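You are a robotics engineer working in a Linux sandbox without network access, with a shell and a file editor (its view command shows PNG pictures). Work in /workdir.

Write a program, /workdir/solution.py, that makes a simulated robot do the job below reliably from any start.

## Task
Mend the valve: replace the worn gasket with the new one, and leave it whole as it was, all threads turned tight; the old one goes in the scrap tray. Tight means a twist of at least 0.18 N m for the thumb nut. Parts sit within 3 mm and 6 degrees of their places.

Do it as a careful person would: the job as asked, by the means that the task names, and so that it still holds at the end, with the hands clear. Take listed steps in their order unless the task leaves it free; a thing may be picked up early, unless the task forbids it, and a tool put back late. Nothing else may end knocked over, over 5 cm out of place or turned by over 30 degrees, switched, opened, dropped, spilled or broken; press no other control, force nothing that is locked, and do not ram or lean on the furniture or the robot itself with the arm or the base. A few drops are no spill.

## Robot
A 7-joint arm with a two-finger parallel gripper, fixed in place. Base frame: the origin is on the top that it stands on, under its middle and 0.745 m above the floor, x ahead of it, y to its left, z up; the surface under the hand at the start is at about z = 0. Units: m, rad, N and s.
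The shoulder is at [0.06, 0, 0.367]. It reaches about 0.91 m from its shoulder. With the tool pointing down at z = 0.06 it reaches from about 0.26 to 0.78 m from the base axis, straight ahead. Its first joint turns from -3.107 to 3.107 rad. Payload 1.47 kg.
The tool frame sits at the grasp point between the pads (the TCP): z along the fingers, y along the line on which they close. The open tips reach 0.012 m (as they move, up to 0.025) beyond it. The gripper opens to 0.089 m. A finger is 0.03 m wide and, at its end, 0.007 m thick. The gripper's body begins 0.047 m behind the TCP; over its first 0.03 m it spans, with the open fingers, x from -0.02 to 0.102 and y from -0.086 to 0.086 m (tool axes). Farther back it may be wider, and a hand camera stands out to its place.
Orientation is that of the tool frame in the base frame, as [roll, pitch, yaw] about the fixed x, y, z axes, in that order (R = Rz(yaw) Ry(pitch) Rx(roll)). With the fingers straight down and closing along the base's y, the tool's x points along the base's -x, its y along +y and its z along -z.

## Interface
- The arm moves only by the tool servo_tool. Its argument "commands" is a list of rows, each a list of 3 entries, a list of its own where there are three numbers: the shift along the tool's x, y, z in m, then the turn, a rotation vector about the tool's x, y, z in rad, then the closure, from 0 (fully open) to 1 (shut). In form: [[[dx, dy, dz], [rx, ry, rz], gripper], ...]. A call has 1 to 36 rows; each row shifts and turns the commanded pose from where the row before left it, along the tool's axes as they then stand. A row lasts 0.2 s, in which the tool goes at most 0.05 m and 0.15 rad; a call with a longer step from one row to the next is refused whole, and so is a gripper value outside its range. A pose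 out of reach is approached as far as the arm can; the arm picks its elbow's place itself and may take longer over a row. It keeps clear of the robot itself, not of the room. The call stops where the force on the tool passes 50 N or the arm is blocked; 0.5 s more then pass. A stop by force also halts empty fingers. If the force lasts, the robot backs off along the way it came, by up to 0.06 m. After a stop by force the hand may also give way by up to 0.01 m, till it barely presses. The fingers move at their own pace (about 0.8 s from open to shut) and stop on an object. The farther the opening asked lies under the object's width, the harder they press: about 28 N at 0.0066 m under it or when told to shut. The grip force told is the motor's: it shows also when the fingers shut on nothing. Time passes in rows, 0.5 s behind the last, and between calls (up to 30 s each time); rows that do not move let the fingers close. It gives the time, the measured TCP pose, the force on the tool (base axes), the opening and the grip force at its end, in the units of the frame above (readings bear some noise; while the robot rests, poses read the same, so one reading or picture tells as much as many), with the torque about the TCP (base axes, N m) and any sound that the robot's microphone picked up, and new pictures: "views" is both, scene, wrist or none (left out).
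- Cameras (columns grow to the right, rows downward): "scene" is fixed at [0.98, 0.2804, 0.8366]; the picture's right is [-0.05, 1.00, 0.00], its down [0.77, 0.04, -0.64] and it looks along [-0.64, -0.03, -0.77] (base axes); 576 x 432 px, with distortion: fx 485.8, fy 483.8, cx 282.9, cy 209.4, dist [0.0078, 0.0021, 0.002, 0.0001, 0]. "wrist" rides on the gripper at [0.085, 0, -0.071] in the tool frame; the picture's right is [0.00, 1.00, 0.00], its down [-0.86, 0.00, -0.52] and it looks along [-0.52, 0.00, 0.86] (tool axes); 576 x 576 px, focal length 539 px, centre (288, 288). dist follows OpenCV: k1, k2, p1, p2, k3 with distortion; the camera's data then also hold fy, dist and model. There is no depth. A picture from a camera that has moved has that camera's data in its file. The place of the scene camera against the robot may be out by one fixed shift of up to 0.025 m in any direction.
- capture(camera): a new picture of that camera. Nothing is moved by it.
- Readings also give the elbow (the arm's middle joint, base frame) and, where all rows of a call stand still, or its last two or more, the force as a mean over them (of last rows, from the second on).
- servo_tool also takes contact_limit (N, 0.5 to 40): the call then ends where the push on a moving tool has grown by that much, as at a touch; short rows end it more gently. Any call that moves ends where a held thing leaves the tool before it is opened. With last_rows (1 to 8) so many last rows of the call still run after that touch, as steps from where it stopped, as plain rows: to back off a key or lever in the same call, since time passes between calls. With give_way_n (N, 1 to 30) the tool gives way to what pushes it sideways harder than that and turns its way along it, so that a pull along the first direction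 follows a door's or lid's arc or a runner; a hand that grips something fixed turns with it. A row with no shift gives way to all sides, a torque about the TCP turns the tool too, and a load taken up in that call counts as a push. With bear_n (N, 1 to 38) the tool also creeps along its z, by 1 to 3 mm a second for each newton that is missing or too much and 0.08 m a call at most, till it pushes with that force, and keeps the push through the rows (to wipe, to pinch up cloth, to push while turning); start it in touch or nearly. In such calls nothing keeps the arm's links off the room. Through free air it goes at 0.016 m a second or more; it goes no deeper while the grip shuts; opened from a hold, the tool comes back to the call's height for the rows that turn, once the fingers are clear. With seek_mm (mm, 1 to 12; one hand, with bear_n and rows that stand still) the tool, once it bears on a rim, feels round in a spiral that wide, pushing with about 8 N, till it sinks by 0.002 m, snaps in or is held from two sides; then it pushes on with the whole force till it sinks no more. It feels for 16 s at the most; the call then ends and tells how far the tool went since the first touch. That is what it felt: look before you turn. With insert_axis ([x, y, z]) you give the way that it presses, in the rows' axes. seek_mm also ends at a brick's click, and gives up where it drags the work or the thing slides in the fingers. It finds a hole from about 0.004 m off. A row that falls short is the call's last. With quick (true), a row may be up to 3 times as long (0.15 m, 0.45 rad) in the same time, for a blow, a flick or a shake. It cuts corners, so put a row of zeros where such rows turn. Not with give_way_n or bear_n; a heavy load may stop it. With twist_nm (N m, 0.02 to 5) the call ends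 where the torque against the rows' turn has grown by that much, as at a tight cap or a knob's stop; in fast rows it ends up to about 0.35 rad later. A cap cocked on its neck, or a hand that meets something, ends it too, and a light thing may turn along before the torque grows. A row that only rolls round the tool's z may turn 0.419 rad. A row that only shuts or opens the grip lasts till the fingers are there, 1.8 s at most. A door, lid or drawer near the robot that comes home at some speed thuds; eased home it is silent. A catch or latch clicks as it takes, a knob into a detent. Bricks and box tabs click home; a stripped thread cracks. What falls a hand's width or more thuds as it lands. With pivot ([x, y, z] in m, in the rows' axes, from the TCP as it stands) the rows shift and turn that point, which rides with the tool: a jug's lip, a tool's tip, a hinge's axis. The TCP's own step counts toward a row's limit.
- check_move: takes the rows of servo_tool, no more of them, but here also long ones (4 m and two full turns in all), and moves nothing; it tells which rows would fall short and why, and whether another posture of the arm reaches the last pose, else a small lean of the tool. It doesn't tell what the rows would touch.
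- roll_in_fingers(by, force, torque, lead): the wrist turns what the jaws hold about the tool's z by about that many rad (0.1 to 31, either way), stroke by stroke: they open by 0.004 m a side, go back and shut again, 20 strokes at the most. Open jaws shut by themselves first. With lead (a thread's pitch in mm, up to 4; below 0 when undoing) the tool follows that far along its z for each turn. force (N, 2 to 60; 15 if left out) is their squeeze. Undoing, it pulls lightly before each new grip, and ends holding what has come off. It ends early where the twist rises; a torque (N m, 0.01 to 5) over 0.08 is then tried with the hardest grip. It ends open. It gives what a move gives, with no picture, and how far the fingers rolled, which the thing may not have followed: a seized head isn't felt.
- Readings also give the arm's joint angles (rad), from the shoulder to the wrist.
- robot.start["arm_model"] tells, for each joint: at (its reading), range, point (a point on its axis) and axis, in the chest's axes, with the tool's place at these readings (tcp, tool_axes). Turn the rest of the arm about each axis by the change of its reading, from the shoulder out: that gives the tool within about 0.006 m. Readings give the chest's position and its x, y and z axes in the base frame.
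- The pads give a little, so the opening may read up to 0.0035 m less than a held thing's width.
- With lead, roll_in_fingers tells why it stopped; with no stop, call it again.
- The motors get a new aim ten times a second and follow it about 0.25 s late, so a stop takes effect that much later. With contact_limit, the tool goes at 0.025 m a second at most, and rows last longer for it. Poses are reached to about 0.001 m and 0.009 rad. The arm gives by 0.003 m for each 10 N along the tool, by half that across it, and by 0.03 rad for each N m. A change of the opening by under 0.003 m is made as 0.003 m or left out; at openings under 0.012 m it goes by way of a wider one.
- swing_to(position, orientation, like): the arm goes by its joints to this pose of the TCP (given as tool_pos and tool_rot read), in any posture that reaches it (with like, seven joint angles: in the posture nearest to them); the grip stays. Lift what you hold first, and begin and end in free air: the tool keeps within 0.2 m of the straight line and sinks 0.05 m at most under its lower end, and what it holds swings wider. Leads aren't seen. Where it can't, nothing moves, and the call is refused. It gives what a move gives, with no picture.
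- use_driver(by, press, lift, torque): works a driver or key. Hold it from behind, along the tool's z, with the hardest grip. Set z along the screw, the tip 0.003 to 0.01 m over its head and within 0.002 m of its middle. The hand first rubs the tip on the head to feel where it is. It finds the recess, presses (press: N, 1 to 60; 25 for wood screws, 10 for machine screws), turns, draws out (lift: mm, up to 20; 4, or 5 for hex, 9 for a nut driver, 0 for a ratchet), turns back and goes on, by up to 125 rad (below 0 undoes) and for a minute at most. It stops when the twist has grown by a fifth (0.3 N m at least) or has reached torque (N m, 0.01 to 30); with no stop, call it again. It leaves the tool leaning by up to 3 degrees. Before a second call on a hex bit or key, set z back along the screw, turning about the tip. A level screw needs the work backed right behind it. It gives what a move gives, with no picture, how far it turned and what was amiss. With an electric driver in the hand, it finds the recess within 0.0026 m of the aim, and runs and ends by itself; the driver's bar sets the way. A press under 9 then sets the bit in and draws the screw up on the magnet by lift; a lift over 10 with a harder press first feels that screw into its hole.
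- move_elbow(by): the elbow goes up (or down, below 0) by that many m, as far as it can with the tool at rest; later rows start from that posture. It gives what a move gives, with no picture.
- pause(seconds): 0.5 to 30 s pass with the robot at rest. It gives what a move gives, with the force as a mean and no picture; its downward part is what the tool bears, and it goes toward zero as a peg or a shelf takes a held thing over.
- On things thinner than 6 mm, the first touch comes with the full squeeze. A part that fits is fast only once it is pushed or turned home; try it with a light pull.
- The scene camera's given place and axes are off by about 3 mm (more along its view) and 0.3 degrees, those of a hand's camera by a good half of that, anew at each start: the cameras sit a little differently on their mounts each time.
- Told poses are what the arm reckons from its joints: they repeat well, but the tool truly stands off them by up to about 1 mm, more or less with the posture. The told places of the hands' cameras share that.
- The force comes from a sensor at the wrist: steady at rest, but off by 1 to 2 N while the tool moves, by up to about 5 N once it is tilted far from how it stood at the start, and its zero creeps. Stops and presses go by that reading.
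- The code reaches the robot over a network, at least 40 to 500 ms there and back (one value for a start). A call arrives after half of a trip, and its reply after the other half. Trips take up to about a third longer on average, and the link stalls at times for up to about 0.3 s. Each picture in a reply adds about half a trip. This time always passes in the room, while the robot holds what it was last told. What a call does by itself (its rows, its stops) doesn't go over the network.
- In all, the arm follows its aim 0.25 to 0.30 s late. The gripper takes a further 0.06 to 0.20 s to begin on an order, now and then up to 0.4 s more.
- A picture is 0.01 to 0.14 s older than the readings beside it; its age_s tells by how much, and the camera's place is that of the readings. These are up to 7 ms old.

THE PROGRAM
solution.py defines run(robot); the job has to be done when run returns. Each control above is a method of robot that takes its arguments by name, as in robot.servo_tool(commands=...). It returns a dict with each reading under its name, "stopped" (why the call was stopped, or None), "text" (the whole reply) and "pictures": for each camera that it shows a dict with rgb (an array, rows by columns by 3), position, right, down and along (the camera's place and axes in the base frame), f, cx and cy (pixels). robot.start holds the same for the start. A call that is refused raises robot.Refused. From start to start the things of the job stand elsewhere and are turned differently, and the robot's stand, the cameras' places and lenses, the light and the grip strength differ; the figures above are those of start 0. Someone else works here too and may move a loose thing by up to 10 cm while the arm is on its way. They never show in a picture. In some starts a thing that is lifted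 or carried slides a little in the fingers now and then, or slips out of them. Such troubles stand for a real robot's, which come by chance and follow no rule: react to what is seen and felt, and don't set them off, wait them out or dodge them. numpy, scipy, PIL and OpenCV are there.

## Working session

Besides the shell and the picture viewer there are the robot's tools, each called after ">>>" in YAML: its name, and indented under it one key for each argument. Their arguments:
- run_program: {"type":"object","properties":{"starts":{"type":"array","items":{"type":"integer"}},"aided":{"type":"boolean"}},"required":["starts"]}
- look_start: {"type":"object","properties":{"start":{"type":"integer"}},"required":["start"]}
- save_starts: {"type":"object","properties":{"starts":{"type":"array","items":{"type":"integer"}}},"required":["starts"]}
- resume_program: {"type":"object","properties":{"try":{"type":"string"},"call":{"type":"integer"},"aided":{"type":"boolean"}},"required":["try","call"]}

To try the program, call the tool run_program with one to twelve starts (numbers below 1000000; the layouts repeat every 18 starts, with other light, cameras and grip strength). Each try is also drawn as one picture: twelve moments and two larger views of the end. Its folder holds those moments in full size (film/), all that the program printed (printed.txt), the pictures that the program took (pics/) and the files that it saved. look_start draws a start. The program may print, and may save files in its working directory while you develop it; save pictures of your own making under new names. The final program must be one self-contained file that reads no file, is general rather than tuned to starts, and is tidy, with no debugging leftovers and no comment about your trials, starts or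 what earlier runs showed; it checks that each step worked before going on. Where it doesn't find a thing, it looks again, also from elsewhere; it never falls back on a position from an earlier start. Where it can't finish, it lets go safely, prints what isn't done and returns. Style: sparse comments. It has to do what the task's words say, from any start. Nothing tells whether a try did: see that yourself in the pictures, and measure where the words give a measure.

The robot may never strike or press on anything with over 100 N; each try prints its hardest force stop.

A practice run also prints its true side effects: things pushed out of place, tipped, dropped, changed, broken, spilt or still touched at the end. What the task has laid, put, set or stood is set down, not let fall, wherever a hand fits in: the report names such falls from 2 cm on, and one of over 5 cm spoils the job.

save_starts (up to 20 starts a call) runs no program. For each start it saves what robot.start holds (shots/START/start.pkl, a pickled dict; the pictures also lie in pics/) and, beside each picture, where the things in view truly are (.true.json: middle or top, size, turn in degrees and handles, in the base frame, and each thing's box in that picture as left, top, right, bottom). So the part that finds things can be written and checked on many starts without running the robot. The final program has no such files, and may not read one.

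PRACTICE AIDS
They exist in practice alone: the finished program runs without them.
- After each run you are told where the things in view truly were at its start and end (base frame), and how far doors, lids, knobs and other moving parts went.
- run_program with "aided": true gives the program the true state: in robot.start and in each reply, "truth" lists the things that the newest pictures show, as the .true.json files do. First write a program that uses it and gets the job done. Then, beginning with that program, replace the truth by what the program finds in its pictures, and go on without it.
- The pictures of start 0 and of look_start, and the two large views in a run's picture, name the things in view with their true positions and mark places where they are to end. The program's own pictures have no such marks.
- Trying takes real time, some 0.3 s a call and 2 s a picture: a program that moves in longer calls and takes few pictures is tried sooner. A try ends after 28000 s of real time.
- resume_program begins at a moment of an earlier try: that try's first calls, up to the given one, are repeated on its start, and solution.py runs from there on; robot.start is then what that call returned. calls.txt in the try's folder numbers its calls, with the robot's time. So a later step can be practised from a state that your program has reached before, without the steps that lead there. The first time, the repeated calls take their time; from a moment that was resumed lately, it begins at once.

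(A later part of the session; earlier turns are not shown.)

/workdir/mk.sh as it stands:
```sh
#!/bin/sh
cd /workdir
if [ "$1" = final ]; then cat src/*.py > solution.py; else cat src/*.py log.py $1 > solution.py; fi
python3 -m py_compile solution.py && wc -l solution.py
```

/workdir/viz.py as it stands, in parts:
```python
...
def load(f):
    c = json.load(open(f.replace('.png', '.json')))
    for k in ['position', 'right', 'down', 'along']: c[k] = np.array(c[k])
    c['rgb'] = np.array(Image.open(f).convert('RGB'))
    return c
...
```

```bash
cd /workdir && ./mk.sh final && cmp solution.py /tmp/final_049.py && echo same; python3 - <<'EOF'
import json, glob, numpy as np
d = '/workdir/runs/049_start221'
calls = [l.split() for l in open(d + '/calls.txt')]
caps = [c for c in calls if c[3] == 'capture']
fs = sorted(glob.glob(d + '/pics/*.json'), key=lambda f: (int(f.split('/')[-1].split('_')[0]), f))[2:]
print(len(caps), len(fs))
for c, f in zip(caps, fs):
    j = json.load(open(f))
    if float(c[1]) > 740: print(c[0], c[1], f.split('/')[-1], np.round(j['position'], 3))
EOF
grep -E "CARRY|RAISE|UNTWIST|FIND" runs/050_start221/log.txt | cut -c1-120
```

```text
1617 solution.py
same
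102 102
264 740.1 310_wrist.json [ 0.3   -0.443  0.231]
266 743.4 312_wrist.json [ 0.3   -0.442  0.19 ]
269 748.4 315_wrist.json [ 0.299 -0.442  0.159]
274 757.3 321_wrist.json [ 0.299 -0.246  0.25 ]
279 766.7 326_wrist.json [ 0.299 -0.246  0.264]
280 767.1 327_wrist.json [ 0.299 -0.246  0.264]
283 776.0 330_wrist.json [ 0.409 -0.563  0.181]
285 779.3 332_wrist.json [ 0.41  -0.563  0.141]
288 784.2 335_wrist.json [ 0.409 -0.563  0.121]
293 795.3 341_wrist.json [ 0.297 -0.249  0.259]
299 809.8 347_wrist.json [ 0.298 -0.249  0.241]
302 818.1 350_wrist.json [ 0.54  -0.33   0.165]
304 821.1 352_wrist.json [ 0.541 -0.331  0.124]
309 829.9 357_wrist.json [ 0.566 -0.357  0.486]
312 842.0 361_wrist.json [ 0.453 -0.256  0.285]
314 844.3 363_wrist.json [ 0.401 -0.346  0.285]
316 846.7 365_wrist.json [ 0.505 -0.346  0.286]
319 857.4 368_wrist.json [ 0.401 -0.359  0.164]
321 860.4 370_wrist.json [ 0.401 -0.359  0.123]
324 864.6 373_wrist.json [ 0.402 -0.359  0.106]
329 875.6 378_wrist.json [ 0.351 -0.074  0.213]
359 978.8 410_wrist.json [ 0.488 -0.318  0.164]
361 981.8 412_wrist.json [ 0.487 -0.318  0.124]
364 985.8 415_wrist.json [ 0.487 -0.319  0.106]
369 999.3 421_wrist.json [ 0.246 -0.191  0.212]
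380 1024.5 432_wrist.json [ 0.253 -0.312  0.471]
383 1032.7 435_wrist.json [ 0.264 -0.271  0.314]
386 1036.3 438_wrist.json [ 0.2   -0.343  0.332]
389 1039.9 442_wrist.json [ 0.292 -0.323  0.348]
392 1050.7 445_wrist.json [ 0.248 -0.153  0.255]
394 1053.7 447_wrist.json [ 0.247 -0.153  0.214]
397 1057.7 450_wrist.json [ 0.247 -0.154  0.197]
407 1083.0 460_wrist.json [ 0.228 -0.224  0.212]
445 1215.3 501_wrist.json [ 0.678 -0.277  0.164]
447 1218.4 503_wrist.json [ 0.677 -0.277  0.124]
450 1222.6 506_wrist.json [ 0.677 -0.277  0.107]
455 1232.5 511_wrist.json [ 0.279 -0.343  0.213]
492 1345.2 549_wrist.json [ 0.473 -0.274  0.18 ]
494 1348.3 551_wrist.json [ 0.472 -0.273  0.14 ]
497 1354.1 555_wrist.json [ 0.472 -0.274  0.105]
502 1364.0 560_wrist.json [ 0.298 -0.248  0.263]
507 1373.5 565_wrist.json [ 0.298 -0.249  0.275]
517 1397.3 575_wrist.json [ 0.557 -0.413  0.5  ]
518 1397.8 576_wrist.json [ 0.557 -0.413  0.5  ]
521 1403.5 579_wrist.json [ 0.32  -0.276  0.485]
  2    3.9 RAISE CRAMPED a pose is out of reach
  2    3.9 UNTWIST [2.299, -1.824, -0.431, 1.941, -1.363, 2.709, -3.06] [-0.17  0.38  0.41 -1.99  0.   -0.01 -0.  ]
  4    6.3 RAISE CRAMPED a pose is out of reach
 28   82.5 CARRY handle
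 49  136.8 CARRY thumb nut
 89  257.9 CARRY thumb nut
131  383.1 CARRY thumb nut
136  404.0 UNTWIST [0.342, -0.691, -1.34, 2.674, -0.916, 0.897, 1.063] [-0.92  0.33  0.18 -0.39  0.    0.    0.  ]
176  525.7 CARRY lid
197  578.8 CARRY rotor
218  625.5 CARRY worn gasket
239  679.4 CARRY new gasket
257  710.9 CARRY rotor
259  717.2 UNTWIST [0.667, -0.682, -1.735, 2.393, -0.937, 0.88, 0.66] [-1.07  0.41  0.16  0.01  0.   -0.   -0.  ]
281  762.9 CARRY lid
300  805.9 CARRY thumb nut
340  925.6 CARRY thumb nut
382 1054.9 CARRY thumb nut
385 1067.2 UNTWIST [2.077, -0.937, -2.361, 1.655, -0.806, 0.904, 0.387] [-0.43  0.59  0.09  0.08  0.   -0.   -0.  ]
428 1207.8 CARRY handle
456 1265.4 CARRY worn gasket
```

```bash
cd /workdir && ls && cmp solution.py /tmp/final_049.py && echo same && wc -l solution.py && sed -n 360,400p runs/049_start221/calls.txt
```

```text
__pycache__
a.txt
all.txt
b.txt
dev.py
drop.py
drops.py
e1.py
e2.py
e3.py
ed.py
ev.py
extra1.py
good1.py
jobs.pkl
kin.py
lastpics.py
lib.py
log.py
mk.sh
mont.py
off.py
park.py
pics
puts.py
runs
shots
sim.py
slides.py
solution.py
src
src_v1
start0
stress.py
t1.py
t10.py
t11.py
t12.py
t2.py
t3.py
t4.py
t5.py
t6.py
t7.py
t8.py
t9.py
viz.py
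wash.py
x.py
same
1617 solution.py
360 981.6 s servo_tool
361 981.8 s capture
362 984.2 s servo_tool
363 985.6 s servo_tool
364 985.8 s capture
365 987.6 s servo_tool
366 990.0 s servo_tool
367 995.6 s servo_tool
368 999.1 s servo_tool
369 999.3 s capture
370 1000.7 s servo_tool
371 1003.3 s servo_tool
372 1011.2 s servo_tool
373 1012.2 s servo_tool
374 1013.8 s servo_tool
375 1015.1 s servo_tool
376 1016.3 s servo_tool
377 1018.1 s servo_tool
378 1021.1 s servo_tool
379 1024.2 s servo_tool
380 1024.5 s capture
381 1026.4 s servo_tool
382 1032.5 s servo_tool
383 1032.7 s capture
384 1034.0 s servo_tool
385 1036.0 s servo_tool
386 1036.3 s capture
387 1037.6 s servo_tool
388 1039.6 s servo_tool
389 1039.9 s capture
390 1045.6 s servo_tool
391 1050.4 s servo_tool
392 1050.7 s capture
393 1053.5 s servo_tool
394 1053.7 s capture
395 1056.1 s servo_tool
396 1057.5 s servo_tool
397 1057.7 s capture
398 1060.9 s servo_tool
399 1064.6 s servo_tool
400 1068.2 s servo_tool
```

```bash
cd /workdir && cat src/e_arm.py src/g_job.py
```

```text
def azimuth(T):
    return np.arctan2(T[1, 3], T[0, 3] - SHOULDER[0])


def coordinates(T):
    """Bearing, distance, height, heading off the bearing, and lean."""
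    lean = turn_of(inv(hand_at(T[:3, 3], heading_of(T))) @ T)
    return np.array([azimuth(T), apart(T[:3, 3], SHOULDER), T[2, 3], wrap(heading_of(T) - azimuth(T)), *lean])


def from_coordinates(c):
    return hand_at(SHOULDER + polar(c[1], c[0], c[2]), c[0] + c[3]) @ frame(turn=c[4:])


def way(start, goal, step):
    """Poses that ease from start to goal, round the robot and never through the wrist's end stop."""
    a, b = coordinates(start), coordinates(goal)
    b[0] = a[0] + wrap(b[0] - a[0])
    d = b - a
    length = np.linalg.norm([d[0] * max(a[1], b[1]), d[1], d[2]])
    count = int(1.35 * max(length / step, (abs(d[0] + d[3]) + np.linalg.norm(d[4:])) / 0.14)) + 1
    t = np.linspace(0, 1, count + 1)[1:]
    return [from_coordinates(a + d * share) for share in 0.4 * t + 0.3 * (1 - np.cos(PI * t))]


def line(start, goal, step):
    distance, angle = differ(start, goal)
    shares = np.linspace(0, 1, int(max(distance / step, angle / 0.1)) + 2)[1:]
    return [frame(s * (goal - start)[:3, 3]) @ start @ frame(turn=s * turn_of(inv(start) @ goal)) for s in shares]


def row(start, goal, opening):
    step = inv(start) @ goal
    return [step[:3, 3].tolist(), turn_of(step).tolist(), float(np.clip(1 - opening / FULL_OPEN, 0, 1))]


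class Arm:
    """Moves the hand and keeps track of the commanded pose, from which all rows count."""

    def __init__(self, robot):
        self.robot = robot
        self.now = robot.start
        self.aim, self.readings = self.pose, 1
        self.opening = self.width
        self.holding = False
        self.replies = ''
        self.mount = inv(self.pose) @ Picture(robot.start['pictures']['wrist']).eye
        self.balance = np.ones(3, np.float32)

    @property
    def pose(self):
        T = frame(self.now['tool_pos'])
        T[:3, :3] = Rotation.from_euler('xyz', self.now['tool_rot']).as_matrix()
        return T

    @property
    def width(self):
        return self.now['gripper_width']

    @property
    def twist(self):
        return self.now['wrist_torque'][2]

    @property
    def twisted(self):
        joints = self.now['joint angles']
        return abs(wrap(joints[2])) > 1.2 or abs(wrap(joints[4])) > 2.0

    def follow(self, poses, **guards):
        """Passes through the poses; tells whether nothing stopped it."""
        for first in range(0, len(poses), 36):
            some = [self.aim, *poses[first:first + 36]]
            rows = [row(a, b, self.opening) for a, b in zip(some, some[1:])]
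            try:
                self.now = self.robot.servo_tool(commands=rows, **guards)
            except self.robot.Refused as reason:
                raise Blocked('a move was refused') from reason
            self.replies += self.now['text']
            self.aim, short = some[-1], 'out of reach' in self.now['text']
            if short or self.now['stopped'] or 'bear_n' in guards:
                self.aim, self.readings = self.pose, 0
            if self.holding and (self.width < 0.003 or 'left the tool' in self.now['text']):
                self.holding = False
                raise Lost('a part slipped out of the fingers')
            if short:
                raise Cramped('a pose is out of reach')
            if self.now['stopped']:
                return False
        return True

    def trim(self):
        """In free air the readings scatter round the commanded pose."""
        self.readings = min(self.readings + 1, 4)
        error = inv(self.aim) @ self.pose
        self.aim = self.aim @ frame(error[:3, 3] / self.readings, turn_of(error) / self.readings)

    def move(self, goal, step=0.03, **guards):
        if not self.follow(way(self.aim, goal, step) + [goal], **guards):
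            raise Blocked('the arm was stopped on its way')
        self.trim()

    def approach(self, goal):
        self.move(goal, 0.01, contact_limit=15)

    def glide(self, goal, limit, step=0.0015, axis=UP):
        """Goes to the goal along the axis, but ends at a touch; tells whether it got there."""
        def abreast(T):
            return frame(axis * (axis @ (T - goal)[:3, 3])) @ goal

        start = abreast(self.aim)
        if max(differ(self.aim, start) / np.array([0.003, 0.03])) > 1:
            self.approach(start)
        readings = self.readings
        if self.follow([start, *line(start, goal, step)], contact_limit=limit):
            return True
        self.aim, self.readings = abreast(self.pose), min(readings, 2)
        return False

    def roll(self, angle, pitch=0.0, step=0.41, start=None, **guards):
        """Opens or shuts as set, then turns clockwise about the fingers' axis, sinking as on a thread."""
        start = self.aim if start is None else start
        angles = np.linspace(0, angle, int(abs(angle) / step) + 2)[1:]
        turning = [start @ level(pitch * a / (2 * PI) * UP, a) for a in angles]
        return self.follow([self.aim, *line(self.aim, start, 0.01), *turning], **guards)

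    def roll_room(self):
        """How far the hand can roll anticlockwise and clockwise."""
        off, joint = coordinates(self.aim)[3], self.now['joint angles'][6]
        return min(2.3 - off, 2.6 + joint), min(2.3 + off, 2.6 - joint)

    def set_fingers(self, opening):
        self.opening, self.holding = opening, False
        self.follow([self.aim])

    def untwist(self, bearing):
        """Takes up the plain elbow-up posture, high in free air at that bearing."""
        lean = coordinates(self.aim)[4:]
        station = from_coordinates([bearing, 0.45 + 0.2 * lean[1], 0.37, 0, *lean])
        with suppress(Cramped):
            self.move(raised(self.aim, max(station[2, 3] - self.aim[2, 3], 0)))
        with suppress(Cramped):
            self.approach(station)
        like = [float(bearing), 0, 0, 1.9, 0, 1.2, 0]
        angles = Rotation.from_matrix(station[:3, :3]).as_euler('xyz')
        with suppress(self.robot.Refused):
            self.now = self.robot.swing_to(position=station[:3, 3].tolist(), orientation=angles.tolist(), like=like)
        self.aim, self.readings = self.pose, 1

    def picture(self, camera='wrist'):
        data = self.robot.capture(camera=camera)['pictures'][camera]
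        if camera != 'wrist':
            return Picture(data)
        picture = Picture(data, self.pose, self.width)
        picture.eye, picture.balance = picture.hand @ self.mount, self.balance
        return picture


PITCH = 0.001
NUT_TURNS = 6.1
TIGHT = 0.18
SEEN = 0.35  # the least share of an outline that has to show
TALLEST = 0.29  # above everything on the bench
MEDDLING = 0.11  # how far someone else may have moved a loose thing
# Where a part is to go: its poses, the height from which it is felt down, and how closely it has to lie.
Place = namedtuple('Place', 'poses lead slack')


class Site:
    """What is known of the workplace, and how to get about in it."""

    def __init__(self, robot):
        self.arm = Arm(robot)
        self.handle, self.nuts, self.lid, self.washer, self.rotor, self.worn, self.new = make_parts()
        self.parts = [self.handle, *self.nuts, self.lid, self.rotor, self.worn, self.new]
        self.valve = self.tray = self.bench = self.load = None

    def things(self, *without):
        """(middle, radius, top) of what is known to stand on the bench."""
        things = list(STAND)
        for part in self.parts:
            if part.pose is not None and part not in without:
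                things += part.bulk()
        if self.valve is not None:
            things += [(self.valve[:3, 3], 0.1, 0.05), (self.valve[:3, 3], 0.062, 0.08)]
            things += [(stud, 0.014, 0.098) for stud in apply(self.valve, polar(STUD_CIRCLE, STUD_ANGLES))]
        if self.tray is not None:
            things += [(apply(self.tray @ T, np.array([0.037, 0.037, 0])), 0.055, 0.022) for T in turns(4)]
        return things

    def travel(self, goal):
        """Gets the hand to the goal, by way of a change of posture if the arm has wound itself up."""
        try:
            self.cross(goal)
        except Cramped:
            self.untwist(goal)
            self.cross(goal)

    def untwist(self, goal):
        """Changes the posture towards the goal, or nearer the valve where the swing needs the room."""
        bearing = azimuth(goal)
        if self.bench:
            bearings = np.linspace(bearing, azimuth(self.valve), 8)
            bearing = bearings[np.minimum(self.bench.airspace(SHOULDER + polar(0.5, bearings)), 0.18).argmax()]
        self.arm.untwist(bearing)

    def cross(self, goal):
        """Goes up, across and down, so that the hand and its load pass over everything."""
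        arm, load = self.arm, self.load
        low = np.vstack([HAND, fingertips(arm.opening), *([apply(load.held, load.hull)] if load else [])])
        points = np.vstack([apply(T, low) - T[2, 3] * UP for T in [arm.aim, *way(arm.aim, goal, 0.02)]])
        height = max(arm.aim[2, 3], goal[2, 3], 0.01 - points[:, 2].min())
        for middle, radius, top in self.things(load):
            height = np.max(top + 0.018 - points[beside(points, middle) < radius + 0.015, 2], initial=height)
        if self.bench:
            height = np.max(TALLEST - points[self.bench.gap(points + height * UP) < -0.01, 2], initial=height)
        charted = self.bench is not None and self.bench.airspace(points).min() > 0
        stops = lifted(arm.aim, height), lifted(goal, height), goal
        for stop, go in zip(stops, (arm.move, arm.move if charted else arm.approach, arm.approach)):
            if max(differ(arm.aim, stop)) > 0.002:
                go(stop)

    def viewpoint(self, point, distance, shift, lowest=0.0):
        """An easy pose of the hand that has the point in view, and how hard it is to take up."""
        options = []
        for tilt in np.arange(-0.2, 1.35, 0.1):
            hand = hand_at(point + shift, azimuth(frame(point)), tilt) @ frame(-LENS - distance * LENS_AXIS)
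            hand[2, 3] = max(hand[2, 3], lowest)
            air = self.bench.airspace(apply(hand, HAND)).min() if self.bench else np.inf
            options.append((strain(hand) + 0.3 * abs(tilt - 0.3) + 100 * max(0.02 - air, 0), hand))
        return min(options, key=lambda option: option[0])

    def look(self, point, distance, shift=(0, 0, 0)):
        """A picture of the point from that far, or from high up where there is no room."""
        cost, hand = self.viewpoint(point, distance, shift)
        if self.bench is None or cost > 3 or self.bench.gap(apply(hand, HAND), self.things()).min() < 0.005:
            cost, hand = self.viewpoint(point, 0.45, shift, TALLEST + 0.03)
        if cost > 3:
            raise Blocked('there is no place to look from')
        self.arm.opening = FULL_OPEN
        self.travel(hand)
        return self.arm.picture()

    def views(self, middle):
        """Pictures from high above, of the middle first and then of rings round it."""
        offsets = [np.zeros(3), *polar(0.2, np.arange(6) * PI / 3), *polar(0.38, np.arange(10) * PI / 5)]
        for point in middle * [1, 1, 0] + np.array(offsets):
            if within_reach(point):
                with suppress(Blocked):
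                    yield self.look(point, 0.5)

    def search(self, name, spot, least, middle, pictures=()):
        """The best sighting in the given pictures, or else the first one on a look round."""
        found, views = best_of(map(spot, pictures)), self.views(middle)
        while found.quality < least:
            picture = next(views, None)
            if picture is None:
                raise Stuck(f'the {name} is nowhere to be seen')
            found = spot(picture)
        return found.pose

    def survey(self):
        arm = self.arm
        scene = arm.picture('scene')
        rough = self.search('valve', spot_valve, 0.35, SHOULDER + [0.4, 0, 0], [scene])
        bearing, pictures = azimuth(rough), []
        station = SHOULDER + polar(max(apart(rough[:3, 3], SHOULDER), 0.36), bearing, 0.34)
        for heading in bearing + np.array([2.36, 0.79, -0.79, -2.36]):
            self.travel(hand_at(station + polar(0.04, heading), heading))
            pictures.append(arm.picture())
        arm.balance = (WOOD / WOOD[1] / wood_colour(pictures, rough)).astype(np.float32)
        for picture in pictures:
            picture.balance = arm.balance
        self.measure_valve(pictures, rough)
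        at = self.valve[:3, 3]
        self.tray = self.search('scrap tray', spot_tray, 0.3, at, [*pictures, scene])
        pictures += [self.look(point, 0.45) for point in ((self.tray[:3, 3] + at) / 2, self.tray[:3, 3])]
        self.tray = self.search('scrap tray', spot_tray, 0.7, self.tray[:3, 3], pictures)

        def spot_gasket(picture):
            return best_of(self.new.standing(picture, lambda places: places[beside(places, at) > 0.02][:5]))

        self.new.pose = self.search('new gasket', spot_gasket, 0.5, at, pictures)
        self.bench = Bench(self.valve, pictures, self.things())

    def measure_valve(self, pictures, rough):
        """Finds the valve and the camera's own error together, from far and near at several headings."""
        arm, sightings = self.arm, []

        def sight(picture, guess, accuracy):
            if guess.quality < 0.35:
                return guess
            found = locate([picture], lambda T: VALVE, [guess.pose], (0.004, 0.004, 0.002, 0, 0, 0.05))
            if found.quality >= 0.55:
                sightings.append((picture, found.pose, accuracy))
            return found

        self.search('valve', lambda picture: sight(picture, spot_valve(picture), 0.001), 0.55, rough[:3, 3], pictures)
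        valve, _ = calibrate(sightings, arm.mount)
        for off in (-2.1, 0.0, 2.1):
            self.travel(hand_at(valve[:3, 3] + 0.215 * UP, azimuth(valve) + off))
            sight(arm.picture(), Fit(1.0, valve), 0.0003)
        self.valve, arm.mount = calibrate(sightings, arm.mount)
        for picture in pictures:
            picture.eye = picture.hand @ arm.mount
        seats = [HANDLE_Z * UP, *polar(STUD_CIRCLE, STUD_ANGLES, NUT_Z), LID_Z * UP, ROTOR_Z * UP, GASKET_Z * UP]
        for part, seat in zip(self.parts, seats):
            part.pose = part.home = self.valve @ frame(seat)

    def match(self, part, picture, guess, spread, **about):
        upright = lean_of(guess) < TIPPED
        solids = part.solids if upright else [*part.shape(guess), *part.marks]
        found = locate([picture], lambda T: solids + placed(BODY, inv(T) @ self.valve), [guess], spread, **about)
        pose = part.turned_like(found.pose, guess)
        if part is self.rotor and upright:
            pose = pose @ level((0, 0, 0), rib_turn(picture, pose))
        return Fit(found.quality, pose)

    def see(self, part):
        """Looks at the part from where the hand is; tells how far it is from where it was thought."""
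< truncated lines 322-442 >
...t, grip, hold):
        """Brings the open fingers round the part, following it if it is moved meanwhile."""
        def backed(distance):
            return frame(distance * axis + hold.slide * aside) @ part.pose @ grip

        arm, self.target = self.arm, part.pose @ grip
        arm.opening = self.gape = hold.opening
        axis = part.pose[:3, 2] if part.upright else UP
        aside = polar(1, np.arctan2(part.pose[1, 2], part.pose[0, 2]))
        tips = apply(self.target, fingertips(hold.opening))
        above = (apply(part.pose, part.hull) @ axis).max() - (tips @ axis).min() + 0.008
        self.travel(backed(above + 0.04))
        if arm.twisted:
            self.untwist(self.target)
        for _ in range(4):
            self.travel(backed(above + 0.04))
            if self.see(part) < 0.006:
                arm.approach(backed(above))
                if self.see(part) < 0.002:
                    break
        else:
            raise Lost(f'the {part.name} does not keep still')
        for goal, direction in [(backed(0), axis), (part.pose @ grip, aside)][:2 if hold.slide else 1]:
            if not (arm.glide(goal, 5, 0.003, direction) or arm.glide(goal, 8, axis=direction)):
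                if differ(arm.aim, goal)[0] > 0.003:
                    raise Blocked(f'the fingers would not go round the {part.name}')

    def pick(self, part, grip, hold):
        """Grips the part, frees it and lifts it clear."""
        arm = self.arm
        self.reach(part, grip, hold)
        part.held = inv(arm.pose) @ part.pose
        arm.set_fingers(0.0)
        if abs(arm.width - hold.width) > 0.0035 or not self.see_in_hand(part) and part.upright:
            raise Blocked(f'the {part.name} could not be gripped')
        at_home = part.at_home
        if at_home and part.habit is None:
            part.home, part.habit = part.pose, grip
        if at_home and part in self.nuts:
            self.unscrew(part)
        arm.holding, self.load = True, part
        self.origin = Place([part.pose], part.lead, 0.003) if at_home else Place([part.pose], 0.012, 0.012)
        arm.move(raised(arm.aim, self.origin.lead + 0.008), 0.003 if part is self.handle else 0.01)

    def release(self):
        self.load = None
        self.arm.set_fingers(self.gape)
        self.arm.move(raised(self.arm.aim, 0.04), 0.015)

    def put(self, part, place):
        """Lowers the held part until it rests in its place."""
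        arm, things = self.arm, self.round_about(part, place.poses[0])
        goal = min(place.poses, key=lambda T: self.awkward(T @ inv(part.held), self.gape, things))
        self.target = goal @ inv(part.held)
        self.travel(raised(self.target, place.lead + 0.008))
        nudges = polar(np.linspace(0.001, 0.002, 8), np.arange(8) * 2.4) if place.slack < 0.01 else []
        for nudge in [np.zeros(3), np.zeros(3), *nudges]:
            self.see_in_hand(part)
            hand = frame(nudge) @ goal @ inv(part.held)
            arm.approach(raised(hand, place.lead + 0.003))
            for limit in (4, 8):
                if arm.glide(raised(hand, -0.008), limit):
                    raise Blocked(f'nothing bears the {part.name}')
                part.pose = arm.pose @ part.held
                if part.pose[2, 3] < goal[2, 3] + 0.002:
                    return
            arm.move(raised(arm.aim, hand[2, 3] - arm.aim[2, 3] + place.lead + 0.008), 0.01)
        raise Blocked(f'the {part.name} would not go into its place')

    def best_pinch(self, part):
        def cost(hold, grip, slight):
            aside = frame(hold.slide * part.pose[:3, 2] * [1, 1, 0])
            return (slight + min(left for _, left in part.layings(inv(grip), hold.opening))
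                    + max(self.awkward(T @ part.pose @ grip, hold.opening, here) for T in (np.eye(4), aside)))

        here = self.round_about(part, part.pose)
        holds = part.pinch_holds + (part.spare_holds if part.upright else ())
        options = [(hold, *pinch) for hold in holds for pinch in part.pinches(hold)]
        if not options:
            raise Stuck(f'there is no hold on the {part.name} as it lies')
        return min(options, key=lambda option: cost(*option))[:2]

    def hemmed_in(self, part):
        """Whether the part has to be brought into the open by another grip first."""
        here = self.round_about(part, part.pose)
        usual = min(self.awkward(part.pose @ grip, part.hold.opening, here) for grip in part.hold.frames)
        if usual < 2.5 or part.at_home or not part.pinch_holds:
            return False
        hold, other = self.best_pinch(part)
        return self.awkward(part.pose @ other, hold.opening, here) < usual - 1.5

    def best_laying(self, part, spots):
        """The hand's pose that lays the held part most upright, and leaves room to turn it further."""
        there, options = self.round_about(part, spots[0]), []
        layings = list(part.layings(part.held, self.gape))
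        for spot in spots:
            tight = np.mean([self.awkward(spot @ T, self.gape, there) for T in LEANING])
            options += [(left + tight + self.awkward(spot @ T, self.gape, there), spot @ T) for T, left in layings]
        return min(options, key=lambda option: option[0])[1]

    def turn_over(self, part):
        """Picks the part up with the hand leaning one way, and sets it down leaning the other."""
        spots = self.parking(part).poses
        hold, grip = self.best_pinch(part)
        self.pick(part, grip, hold)
        self.target = self.best_laying(part, spots)
        self.travel(raised(self.target, 0.025))
        self.arm.glide(raised(self.target, -0.001), 4)
        part.pose = self.arm.pose @ part.held
        if self.arm.pose[2, 3] > self.target[2, 3] + 0.012:
            raise Blocked(f'the {part.name} would not go down on the bench')
        self.gape = min(hold.opening + hold.slide, FULL_OPEN)
        self.release()

    def bare_spot(self, part):
        """Where to set the part down; the big parts that are still to come off choose first."""
        booked = []
        for other in self.lid, self.rotor, part:
            if other is part or other.habit is None:
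                spot = self.bench.parking(other, self.things(other) + booked, [T[:3, 3] for T in self.tried])
                if other is part:
                    return spot
                booked.append((spot, other.radius, other.height))

    def parking(self, part):
        spot = self.bare_spot(part)
        if self.recheck(spot, part.radius, part):
            spot = self.bare_spot(part)
        return Place([frame(spot) @ T for T in turns(18)], 0.004, 0.012)

    def free_hand(self):
        """Puts what is held back where it came from, or else down where it is, and lets go."""
        arm, part = self.arm, self.load
        with suppress(Stuck):
            try:
                if arm.holding:
                    self.put(part, self.origin)
            except Blocked:
                arm.glide(raised(arm.aim, -part.bottom(arm.aim @ part.held)), 4, 0.004)
        if part:
            part.pose = arm.pose @ part.held
        with suppress(Blocked):
            self.release()

    def carry(self, part, where, fasten=None):
        """Takes the part to its place, and starts over when it is lost or the way is barred."""
        place, puts = where(part), 0
        for _ in range(20):
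            offsets = [np.array(differ(part.pose, T)) / [1, 25] for T in place.poses]
            if not fasten and min(map(max, offsets)) < place.slack * np.clip(puts / 3, 1, 2):
                return
            try:
                if not part.upright or self.hemmed_in(part):
                    self.turn_over(part)
                    self.find(part)
                    continue
                self.pick(part, self.best_grip(part, place.poses), part.hold)
                self.put(part, place)
                if fasten:
                    return fasten(part)
                self.release()
                puts += 1
                self.see(part)
            except (Lost, Blocked) as setback:
                target, before, gripped = self.target, part.pose, self.load is not None
                self.free_hand()
                self.find(part)
                if isinstance(setback, Blocked) or not gripped and differ(part.pose, before)[0] < 0.003:
                    self.tried.append(target)
                    self.recheck(target[:3, 3], 0.06, part)
                place = where(part)
        raise Stuck(f'the {part.name} could not be brought to its place')

    def stroke(self, nut, sense, **guards):
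        """Turns the nut by as much as the wrist allows: 1 does it up, -1 undoes it."""
        arm = self.arm
        arm.opening, arm.holding, self.load = nut.hold.opening, False, None
        arm.roll(-sense * arm.roll_room()[sense < 0], start=hand_at(nut.pose[:3, 3] + 0.034 * UP, heading_of(arm.aim)))
        arm.trim()
        arm.opening, start = 0.0, coordinates(arm.aim)[3]
        free = arm.roll(sense * arm.roll_room()[sense > 0], PITCH, **guards)
        if arm.width < nut.hold.width - 0.004:
            raise Lost('a thumb nut is not between the fingers')
        nut.pose = raised(nut.pose, PITCH * (coordinates(arm.aim)[3] - start) / (2 * PI))
        return free

    def withstands(self, pull):
        """Whether the gripped thing stays put under a pull; if not, it is left lifted."""
        hand = self.arm.aim
        if self.arm.glide(raised(hand, 0.006), pull):
            return False
        self.arm.glide(hand, 10)
        return True

    def unscrew(self, nut):
        for _ in range(16):
            self.stroke(nut, -1)
            nut.held = inv(self.arm.aim) @ nut.pose
            if nut.pose[2, 3] - nut.home[2, 3] > NUT_TURNS * PITCH and not self.withstands(6):
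                return
        raise Blocked('a thumb nut would not come off')

    def start_thread(self, nut):
        """Turns the held nut back and then onto its stud, and tries it with a light pull."""
        arm = self.arm
        seat, (back, on) = raised(arm.aim @ nut.held, -0.0005), arm.roll_room()
        angles = [(-a, 0) for a in np.arange(0, back, 0.14)] + [(a - back, a) for a in np.arange(0, back + on, 0.14)]
        arm.follow([level(seat[:3, 3] - PITCH * turned / (2 * PI) * UP, -angle) @ frame(-seat[:3, 3])
                    @ seat @ inv(nut.held) for angle, turned in angles])
        nut.pose = raised(nut.home, PITCH * (NUT_TURNS - (back + on) / (2 * PI)))
        if not self.withstands(4):
            raise Blocked('the thread did not take')

    def do_up(self, nut):
        self.start_thread(nut)
        for _ in range(16):
            step = 0.41 if nut.pose[2, 3] - nut.home[2, 3] > 1.2 * PITCH else 0.15
            if not self.stroke(nut, 1, step=step, twist_nm=TIGHT) and self.tighten(nut):
                if nut.pose[2, 3] - nut.home[2, 3] > 2.5 * PITCH:
                    break
                return self.release()
        raise Blocked('a thumb nut would not come tight on the lid')

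    def tighten(self, nut):
        """Turns on in small steps until the twist holds with a margin; tells whether it does."""
        arm = self.arm
        if arm.roll_room()[1] < 1.5:
            arm.set_fingers(nut.hold.opening)
            arm.roll(-1.5)
            arm.set_fingers(0.0)
        twists = []
        while len(twists) < 18 and (len(twists) < 2 or min(twists[-2:]) < 1.5 * TIGHT):
            arm.roll(0.07, PITCH)
            twists.append(arm.twist)
        return min(twists[-2:]) >= 1.5 * TIGHT or np.median(twists[-7:]) > 1.12 * TIGHT

    def take_off(self, part):
        self.carry(part, self.parking)

    def put_on(self, part, count=1, lift=0.0, fasten=None):
        poses = [raised(part.home, lift) @ T for T in turns(count)]
        self.carry(part, lambda _: Place(poses, part.lead, 0.003), fasten)

    def check_on(self, washer):
        """The washer and its spring ride on the rotor's stem, but the washer slides off if the rotor falls over."""
        washer.pose = washer.home = self.rotor.pose @ frame((WASHER_Z - ROTOR_Z) * UP)
        if self.was_moved(washer, [self.arm.picture()]):
            self.put_on(washer, 24)

    def screw_on(self, nut):
        self.put_on(nut, 24, NUT_TURNS * PITCH, self.do_up)

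    def scrap(self, gasket):
        def in_tray(_):
            self.tray = self.search('scrap tray', spot_tray, 0.5, self.tray[:3, 3])
            return Place([raised(self.tray, 0.004) @ T for T in turns(18)], 0.022, 0.02)

        self.carry(gasket, in_tray)
        self.new.home = gasket.home

    def snap_on(self, handle):
        arm = self.arm
        arm.replies = ''
        for _ in range(5):
            self.put_on(handle, lift=0.0007)
            top = hand_at(handle.pose[:3, 3] + (handle.height + 0.025) * UP, azimuth(handle.pose))
            with suppress(Lost, Blocked):
                self.travel(raised(top, 0.02))
                arm.set_fingers(0.0)
                arm.glide(raised(top, -0.004), 3)
                arm.follow([arm.aim] * 20, bear_n=38, give_way_n=2)
                arm.move(raised(arm.aim, 0.04), 0.015)
            if 'snap' in arm.replies:
                return
            self.find(handle)
        raise Stuck('the handle did not snap on')

    def inspect(self):
        def whole(picture):
            return locate([picture], lambda T: VALVE, [self.valve], (0.002, 0.002, 0.001, 0, 0, 0.02))

        self.was_moved(self.worn, [])
        self.scrap(self.worn)
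        self.search('whole valve', whole, 0.55, self.valve[:3, 3])

    def steps(self):
        return [('look the valve over', self.survey),
                ('pull the handle off', self.take_off, self.handle),
                *((f'undo nut {k}', self.take_off, nut) for k, nut in enumerate(self.nuts, 1)),
                ('lift the lid off', self.take_off, self.lid),
                ('lift the rotor out', self.take_off, self.rotor),
                ('put the worn gasket in the scrap tray', self.scrap, self.worn),
                ('fit the new gasket', self.put_on, self.new, 5),
                ('put the rotor back', self.put_on, self.rotor),
                ('see that the washer is on', self.check_on, self.washer),
                ('put the lid back', self.put_on, self.lid),
                *((f'do up nut {k}', self.screw_on, nut) for k, nut in enumerate(self.nuts, 1)),
                ('press the handle on', self.snap_on, self.handle),
                ('check the result', self.inspect)]

    def withdraw(self):
        self.free_hand()
        with suppress(Blocked):
            self.arm.move(raised(self.arm.aim, max(TALLEST - self.arm.aim[2, 3], 0)))


def run(robot):
    job = Job(robot)
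    steps = job.steps()
    try:
        while steps:
            _, step, *arguments = steps[0]
            step(*arguments)
            steps.pop(0)
    except Stuck as reason:
        print(f'Stopped: {reason}. Not done: {", ".join(name for name, *_ in steps)}.')
    job.withdraw()
```

```bash
cd /workdir && ls runs/049_start221 runs/049_start221/pics | head -150; cat runs/049_start221/printed.txt; sed -n 255,305p runs/049_start221/calls.txt | tr '\n' ';'; sed -n 1,125p src/g_job.py >/dev/null; sed -n 165,300p src/g_job.py
```

```text
runs/049_start221:
calls.txt
film
film.png
pics
printed.txt
solution.py

runs/049_start221/pics:
000_scene.json
000_scene.png
000_wrist.json
000_wrist.png
001_scene.json
001_scene.png
011_wrist.json
011_wrist.png
014_wrist.json
014_wrist.png
016_wrist.json
016_wrist.png
019_wrist.json
019_wrist.png
024_wrist.json
024_wrist.png
027_wrist.json
027_wrist.png
030_wrist.json
030_wrist.png
034_wrist.json
034_wrist.png
038_wrist.json
038_wrist.png
042_wrist.json
042_wrist.png
047_wrist.json
047_wrist.png
049_wrist.json
049_wrist.png
053_wrist.json
053_wrist.png
060_wrist.json
060_wrist.png
066_wrist.json
066_wrist.png
069_wrist.json
069_wrist.png
074_wrist.json
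074_wrist.png
076_wrist.json
076_wrist.png
079_wrist.json
079_wrist.png
110_wrist.json
110_wrist.png
116_wrist.json
116_wrist.png
119_wrist.json
119_wrist.png
123_wrist.json
123_wrist.png
125_wrist.json
125_wrist.png
129_wrist.json
129_wrist.png
160_wrist.json
160_wrist.png
165_wrist.json
165_wrist.png
168_wrist.json
168_wrist.png
178_wrist.json
178_wrist.png
180_wrist.json
180_wrist.png
183_wrist.json
183_wrist.png
210_wrist.json
210_wrist.png
215_wrist.json
215_wrist.png
219_wrist.json
219_wrist.png
222_wrist.json
222_wrist.png
224_wrist.json
224_wrist.png
227_wrist.json
227_wrist.png
233_wrist.json
233_wrist.png
238_wrist.json
238_wrist.png
241_wrist.json
241_wrist.png
245_wrist.json
245_wrist.png
247_wrist.json
247_wrist.png
250_wrist.json
250_wrist.png
255_wrist.json
255_wrist.png
260_wrist.json
260_wrist.png
264_wrist.json
264_wrist.png
267_wrist.json
267_wrist.png
269_wrist.json
269_wrist.png
272_wrist.json
272_wrist.png
278_wrist.json
278_wrist.png
283_wrist.json
283_wrist.png
286_wrist.json
286_wrist.png
288_wrist.json
288_wrist.png
291_wrist.json
291_wrist.png
296_wrist.json
296_wrist.png
302_wrist.json
302_wrist.png
310_wrist.json
310_wrist.png
312_wrist.json
312_wrist.png
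315_wrist.json
315_wrist.png
321_wrist.json
321_wrist.png
326_wrist.json
326_wrist.png
327_wrist.json
327_wrist.png
330_wrist.json
330_wrist.png
332_wrist.json
332_wrist.png
335_wrist.json
335_wrist.png
341_wrist.json
341_wrist.png
347_wrist.json
347_wrist.png
350_wrist.json
255 714.2 s servo_tool;256 714.5 s capture;257 716.1 s servo_tool;258 720.8 s servo_tool;259 723.7 s servo_tool;260 726.1 s servo_tool;261 728.9 s swing_to;262 730.3 s servo_tool;263 739.9 s servo_tool;264 740.1 s capture;265 743.1 s servo_tool;266 743.4 s capture;267 746.8 s servo_tool;268 748.1 s servo_tool;269 748.4 s capture;270 750.3 s servo_tool;271 752.3 s servo_tool;272 755.1 s servo_tool;273 757.1 s servo_tool;274 757.3 s capture;275 758.8 s servo_tool;276 763.2 s servo_tool;277 764.6 s servo_tool;278 766.4 s servo_tool;279 766.7 s capture;280 767.1 s capture;281 771.5 s servo_tool;282 775.8 s servo_tool;283 776.0 s capture;284 779.0 s servo_tool;285 779.3 s capture;286 782.0 s servo_tool;287 783.9 s servo_tool;288 784.2 s capture;289 786.4 s servo_tool;290 788.8 s servo_tool;291 793.0 s servo_tool;292 795.1 s servo_tool;293 795.3 s capture;294 797.3 s servo_tool;295 805.2 s servo_tool;296 806.6 s servo_tool;297 807.8 s servo_tool;298 809.6 s servo_tool;299 809.8 s capture;300 813.7 s servo_tool;301 817.9 s servo_tool;302 818.1 s capture;303 820.9 s servo_tool;304 821.1 s capture;305 822.3 s servo_tool;        found = self.match(part, self.arm.picture(), part.pose, (0.003, 0.003, 0.0005, 0, 0, 0.08))
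        if found.quality < (SEEN if part.upright else 0.7 * SEEN):
            raise Lost(f'the {part.name} is not where it was')
        shift, _ = differ(found.pose, part.pose)
        part.pose = found.pose
        return shift

    def see_in_hand(self, part):
        """Measures how the part sits in the fingers; tells whether it shows there."""
        picture, hand = self.arm.picture(), self.arm.pose
        pads = hand @ frame((0, 0, 0.015))
        still, slid = (self.match(part, picture, hand @ part.held, spread, about=lambda T: pads) for spread in
                       ((0.001, 0.0005, 0.0007, 0.005, 0.01, 0.02), (0.003, 0.001, 0.004, 0.02, 0.1, 0.08)))
        found = slid if slid.quality > still.quality + 0.1 else still
        if found.quality > SEEN:
            part.pose, part.held = found.pose, inv(hand) @ found.pose
        return found.quality > SEEN

    def twins(self, part):
        return [other for other in self.parts if other is not part and other.name == part.name]

    def without_twins(self, part, picture):
        for twin in self.twins(part):
            picture.paint_out(part.solids[0].colour, apply(twin.pose, twin.hull))
        return picture

    def find(self, part):
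        """Looks round for the part, whichever way up it lies."""
        ruled_out = [twin.middle for twin in self.twins(part)]
        for picture in self.views(part.middle):
            for quality, rough in self.sightings(part, self.without_twins(part, picture), ruled_out):
                middle = apply(rough, part.heart)
                if quality > 0.45 and all(np.linalg.norm(middle - other) > 0.012 for other in ruled_out):
                    if self.examine(part, rough):
                        return
                    ruled_out.append(middle)
        raise Stuck(f'the {part.name} is nowhere to be seen')

    def was_moved(self, part, pictures):
        """Whether the part has left its place, by these pictures or one more; if so, it is found anew."""
        def shows(picture):
            return self.match(part, picture, part.pose, (0.002, 0.002, 0.001, 0, 0, 0.05)).quality > 0.45

        if any(map(shows, pictures)):
            return False
        pictures += islice(self.views(part.middle), 1)
        if any(map(shows, pictures[-1:])):
            return False
        self.find(part)
        return True

    def recheck(self, point, radius, part):
        """Looks at the other loose parts that someone could have moved to there; tells whether any was moved."""
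        pictures, moved = [], False
        for other in self.parts:
            near = other.middle[2] < 0.05 and apart(other.middle, point) < radius + other.radius + MEDDLING
            if near and apart(other.middle, part.middle) > part.radius:
                with suppress(Stuck):
                    moved |= self.was_moved(other, pictures)
        return moved

    def sightings(self, part, picture, ruled_out):
        def choose(places):
            places = places[within_reach(places)]
            for other in ruled_out:
                places = places[np.linalg.norm(picture.project(places) - picture.project(other), axis=1) > 14]
            return places[np.argsort(self.bench.inland(places) < -0.03, kind='stable')[:5]]

        for guess in part.pose, part.home:
            if guess is not None:
                yield self.match(part, picture, guess, (0.004, 0.004, 0.004, 0.08, 0.08, 0.1))
        yield from part.standing(picture, choose)
        yield from part.lying(picture, choose, self.valve)

    def examine(self, part, rough):
        """Makes out from three near views how the part lies; tells whether it is there at all."""
        middle, pictures = apply(rough, part.heart), []
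        for shift in polar(0.06, STUD_ANGLES):
            with suppress(Blocked):
                pictures.append(self.without_twins(part, self.look(middle, 0.28, shift)))
        if len(pictures) < 2:
            return False
        found = part.make_out(pictures, [rough, *(frame(middle) @ T for T in part.attitudes)], self.valve)
        if found.quality < 0.45:
            return False
        part.pose = part.turned_like(part.settled(pictures, found, self.valve), part.pose)
        return True


class Job(Site):
    """Handles the parts."""

    def __init__(self, robot):
        super().__init__(robot)
        self.gape = FULL_OPEN  # the opening that lets go of what was last gripped
        self.origin = None  # the place from which the load was taken
        self.target = None  # the pose that the hand was last making for
        self.tried = []  # poses of the hand that did not lead to the goal

    def round_about(self, part, pose):
        """The things near that pose of the part, but for those that it sits in or on."""
        middle = apply(pose, part.heart)
        return [thing for thing in self.things(part) if thing[1] < apart(thing[0], middle) < 0.4]

    def awkward(self, hand, opening, things):
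        """How hard it is to bring the hand to that pose."""
        room = self.bench.gap(apply(hand, np.vstack([HAND, fingertips(opening)])), things).min()
        tried = sum(distance < 0.012 and angle < 0.4 for distance, angle in (differ(hand, T) for T in self.tried))
        return strain(hand) + 100 * max(0.012 - room, 0) + 1000 * max(-headroom(hand, opening), 0) + 2 * tried

    def best_grip(self, part, goals):
        here, there = self.round_about(part, part.pose), self.round_about(part, goals[0])

        def cost(grip):
            novel = part.habit is not None and not np.allclose(grip, part.habit)
            return (self.awkward(part.pose @ grip, part.hold.opening, here) + 0.3 * novel
                    + min(self.awkward(T @ grip, part.hold.opening, there) for T in goals))

        return min(part.hold.frames, key=cost)

    def reach(self, part, grip, hold):
        """Brings the open fingers round the part, following it if it is moved meanwhile."""
        def backed(distance):
            return frame(distance * axis + hold.slide * aside) @ part.pose @ grip

        arm, self.target = self.arm, part.pose @ grip
        arm.opening = self.gape = hold.opening
        axis = part.pose[:3, 2] if part.upright else UP
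        aside = polar(1, np.arctan2(part.pose[1, 2], part.pose[0, 2]))
        tips = apply(self.target, fingertips(hold.opening))
        above = (apply(part.pose, part.hull) @ axis).max() - (tips @ axis).min() + 0.008
        self.travel(backed(above + 0.04))
        if arm.twisted:
            self.untwist(self.target)
        for _ in range(4):
            self.travel(backed(above + 0.04))
```

```bash
cd /workdir && cat > solution.py <<'EOF'
def run(robot):
    print(robot.start['text'])
    print({k: v for k, v in robot.start.items() if k not in ('pictures', 'text', 'arm_model', 'truth')})
    r = robot.capture(camera='wrist')
    r = robot.capture(camera='scene')
EOF
ls runs/049_start221/pics | grep png | tail -32 | tr '\n' ' '; sed -n 340,360p runs/049_start221/calls.txt | tr '\n' ';'; echo; sed -n 400,450p runs/049_start221/calls.txt | tr '\n' ';'
```

```text
357_wrist.png 361_wrist.png 363_wrist.png 365_wrist.png 368_wrist.png 370_wrist.png 373_wrist.png 378_wrist.png 410_wrist.png 412_wrist.png 415_wrist.png 421_wrist.png 432_wrist.png 435_wrist.png 438_wrist.png 442_wrist.png 445_wrist.png 447_wrist.png 450_wrist.png 460_wrist.png 501_wrist.png 503_wrist.png 506_wrist.png 511_wrist.png 549_wrist.png 551_wrist.png 555_wrist.png 560_wrist.png 565_wrist.png 575_wrist.png 576_wrist.png 579_wrist.png 340 912.3 s servo_tool;341 916.2 s servo_tool;342 920.9 s servo_tool;343 924.9 s servo_tool;344 929.3 s servo_tool;345 933.4 s servo_tool;346 937.6 s servo_tool;347 941.7 s servo_tool;348 946.3 s servo_tool;349 954.1 s servo_tool;350 958.3 s servo_tool;351 961.5 s servo_tool;352 962.9 s servo_tool;353 964.3 s servo_tool;354 965.7 s servo_tool;355 967.1 s servo_tool;356 968.9 s servo_tool;357 974.7 s servo_tool;358 978.5 s servo_tool;359 978.8 s capture;360 981.6 s servo_tool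;
400 1068.2 s servo_tool;401 1071.8 s servo_tool;402 1073.7 s servo_tool;403 1075.1 s servo_tool;404 1076.3 s servo_tool;405 1081.3 s servo_tool;406 1082.7 s servo_tool;407 1083.0 s capture;408 1084.3 s servo_tool;409 1086.9 s servo_tool;410 1094.9 s servo_tool;411 1097.5 s servo_tool;412 1098.8 s servo_tool;413 1100.0 s servo_tool;414 1103.5 s servo_tool;415 1107.1 s servo_tool;416 1110.7 s servo_tool;417 1114.2 s servo_tool;418 1117.8 s servo_tool;419 1121.4 s servo_tool;420 1125.0 s servo_tool;421 1128.7 s servo_tool;422 1132.3 s servo_tool;423 1135.9 s servo_tool;424 1139.5 s servo_tool;425 1143.1 s servo_tool;426 1146.4 s servo_tool;427 1150.0 s servo_tool;428 1153.4 s servo_tool;429 1160.6 s servo_tool;430 1164.1 s servo_tool;431 1167.9 s servo_tool;432 1169.3 s servo_tool;433 1170.7 s servo_tool;434 1172.1 s servo_tool;435 1173.8 s servo_tool;436 1175.3 s servo_tool;437 1181.1 s servo_tool;438 1186.2 s servo_tool;439 1189.8 s servo_tool;440 1196.6 s servo_tool;441 1199.5 s swing_to;442 1201.9 s servo_tool;443 1213.7 s servo_tool;444 1215.1 s servo_tool;445 1215.3 s capture;446 1218.1 s servo_tool;447 1218.4 s capture;448 1220.9 s servo_tool;449 1222.3 s servo_tool;450 1222.6 s capture;
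```

>>> resume_program:
  try: "049_start221"
  call: 377
  aided: true

```text
start 221: the program ran to its end; ended at 1019 s after 2 calls; force stops 1, the hardest at 52 N; side effects: none; picture: runs/051_start221/film.png
truly, at the start (base frame, m): new gasket middle [0.383, -0.334, 0.005], turned 57.0 degrees; valve lid middle [0.247, -0.178, 0.1], turned -45.0 degrees; thumb nut middle [0.291, -0.134, 0.095], turned -45.0 degrees; thumb nut middle [0.164, -0.168, 0.096], turned -45.0 degrees; thumb nut middle [0.257, -0.261, 0.096], turned -45.0 degrees; valve handle middle [0.237, -0.187, 0.145], turned -45.0 degrees; valve scrap top [0.541, -0.399, 0.004], turned -45.0 degrees; leaflet middle [0.426, 0.045, 0.133], turned -54.0 degrees
truly, at the end (base frame, m): valve rotor middle [0.237, -0.188, 0.106], turned -45.0 degrees; valve lid middle [0.247, -0.177, 0.1], turned -45.0 degrees; thumb nut middle [0.291, -0.134, 0.096], turned 146.0 degrees; thumb nut middle [0.164, -0.168, 0.101], turned -42.0 degrees; thumb nut middle [0.597, -0.247, 0.01], turned 73.0 degrees; valve handle middle [0.406, -0.218, 0.018], turned -40.0 degrees; worn gasket middle [0.54, -0.398, 0.009], turned 42.0 degrees; valve scrap top [0.541, -0.4, 0.004], turned -45.0 degrees; leaflet middle [0.426, 0.045, 0.133], turned -54.0 degrees
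time_s: 1018.1
tool_pos: [0.163, -0.1671, 0.1718]
tool_rot: [-3.134, -0.005, -1.92]
force: [-0.2, 0.2, 0.2]
wrist_torque: [-0.02, -0.02, 0.01]
gripper_width: 0.0384
grip_force: 0.1
joint angles: [-0.428, -1.037, -0.885, 3.119, -0.88, 1.044, 1.475]
elbow: [-0.171, 0.061, 0.5449]
joints allow a turn about the tool's z of: [0.0, -4.887]
chest position: [0.0, -0.0, 0.3669]
chest axes: [[1.0, 0.0, 0.0], [0.0, 1.0, 0.0], [0.0, 0.0, 1.0]]
stops so far: 1, the hardest at 52 N
{'stopped': None, 'time_s': 1018.1, 'tool_pos': [0.163, -0.1671, 0.1718], 'tool_rot': [-3.134, -0.005, -1.92], 'force': [-0.2, 0.2, 0.2], 'wrist_torque': [-0.02, -0.02, 0.01], 'gripper_width': 0.0384, 'grip_force': 0.1, 'joint angles': [-0.428, -1.037, -0.885, 3.119, -0.88, 1.044, 1.475], 'elbow': [-0.171, 0.061, 0.5449], "joints allow a turn about the tool's z of": [0.0, -4.887], 'chest position': [0.0, -0.0, 0.3669], 'chest axes': [[1.0, 0.0, 0.0], [0.0, 1.0, 0.0], [0.0, 0.0, 1.0]], 'stops so far': '1, the hardest at 52 N'}
```

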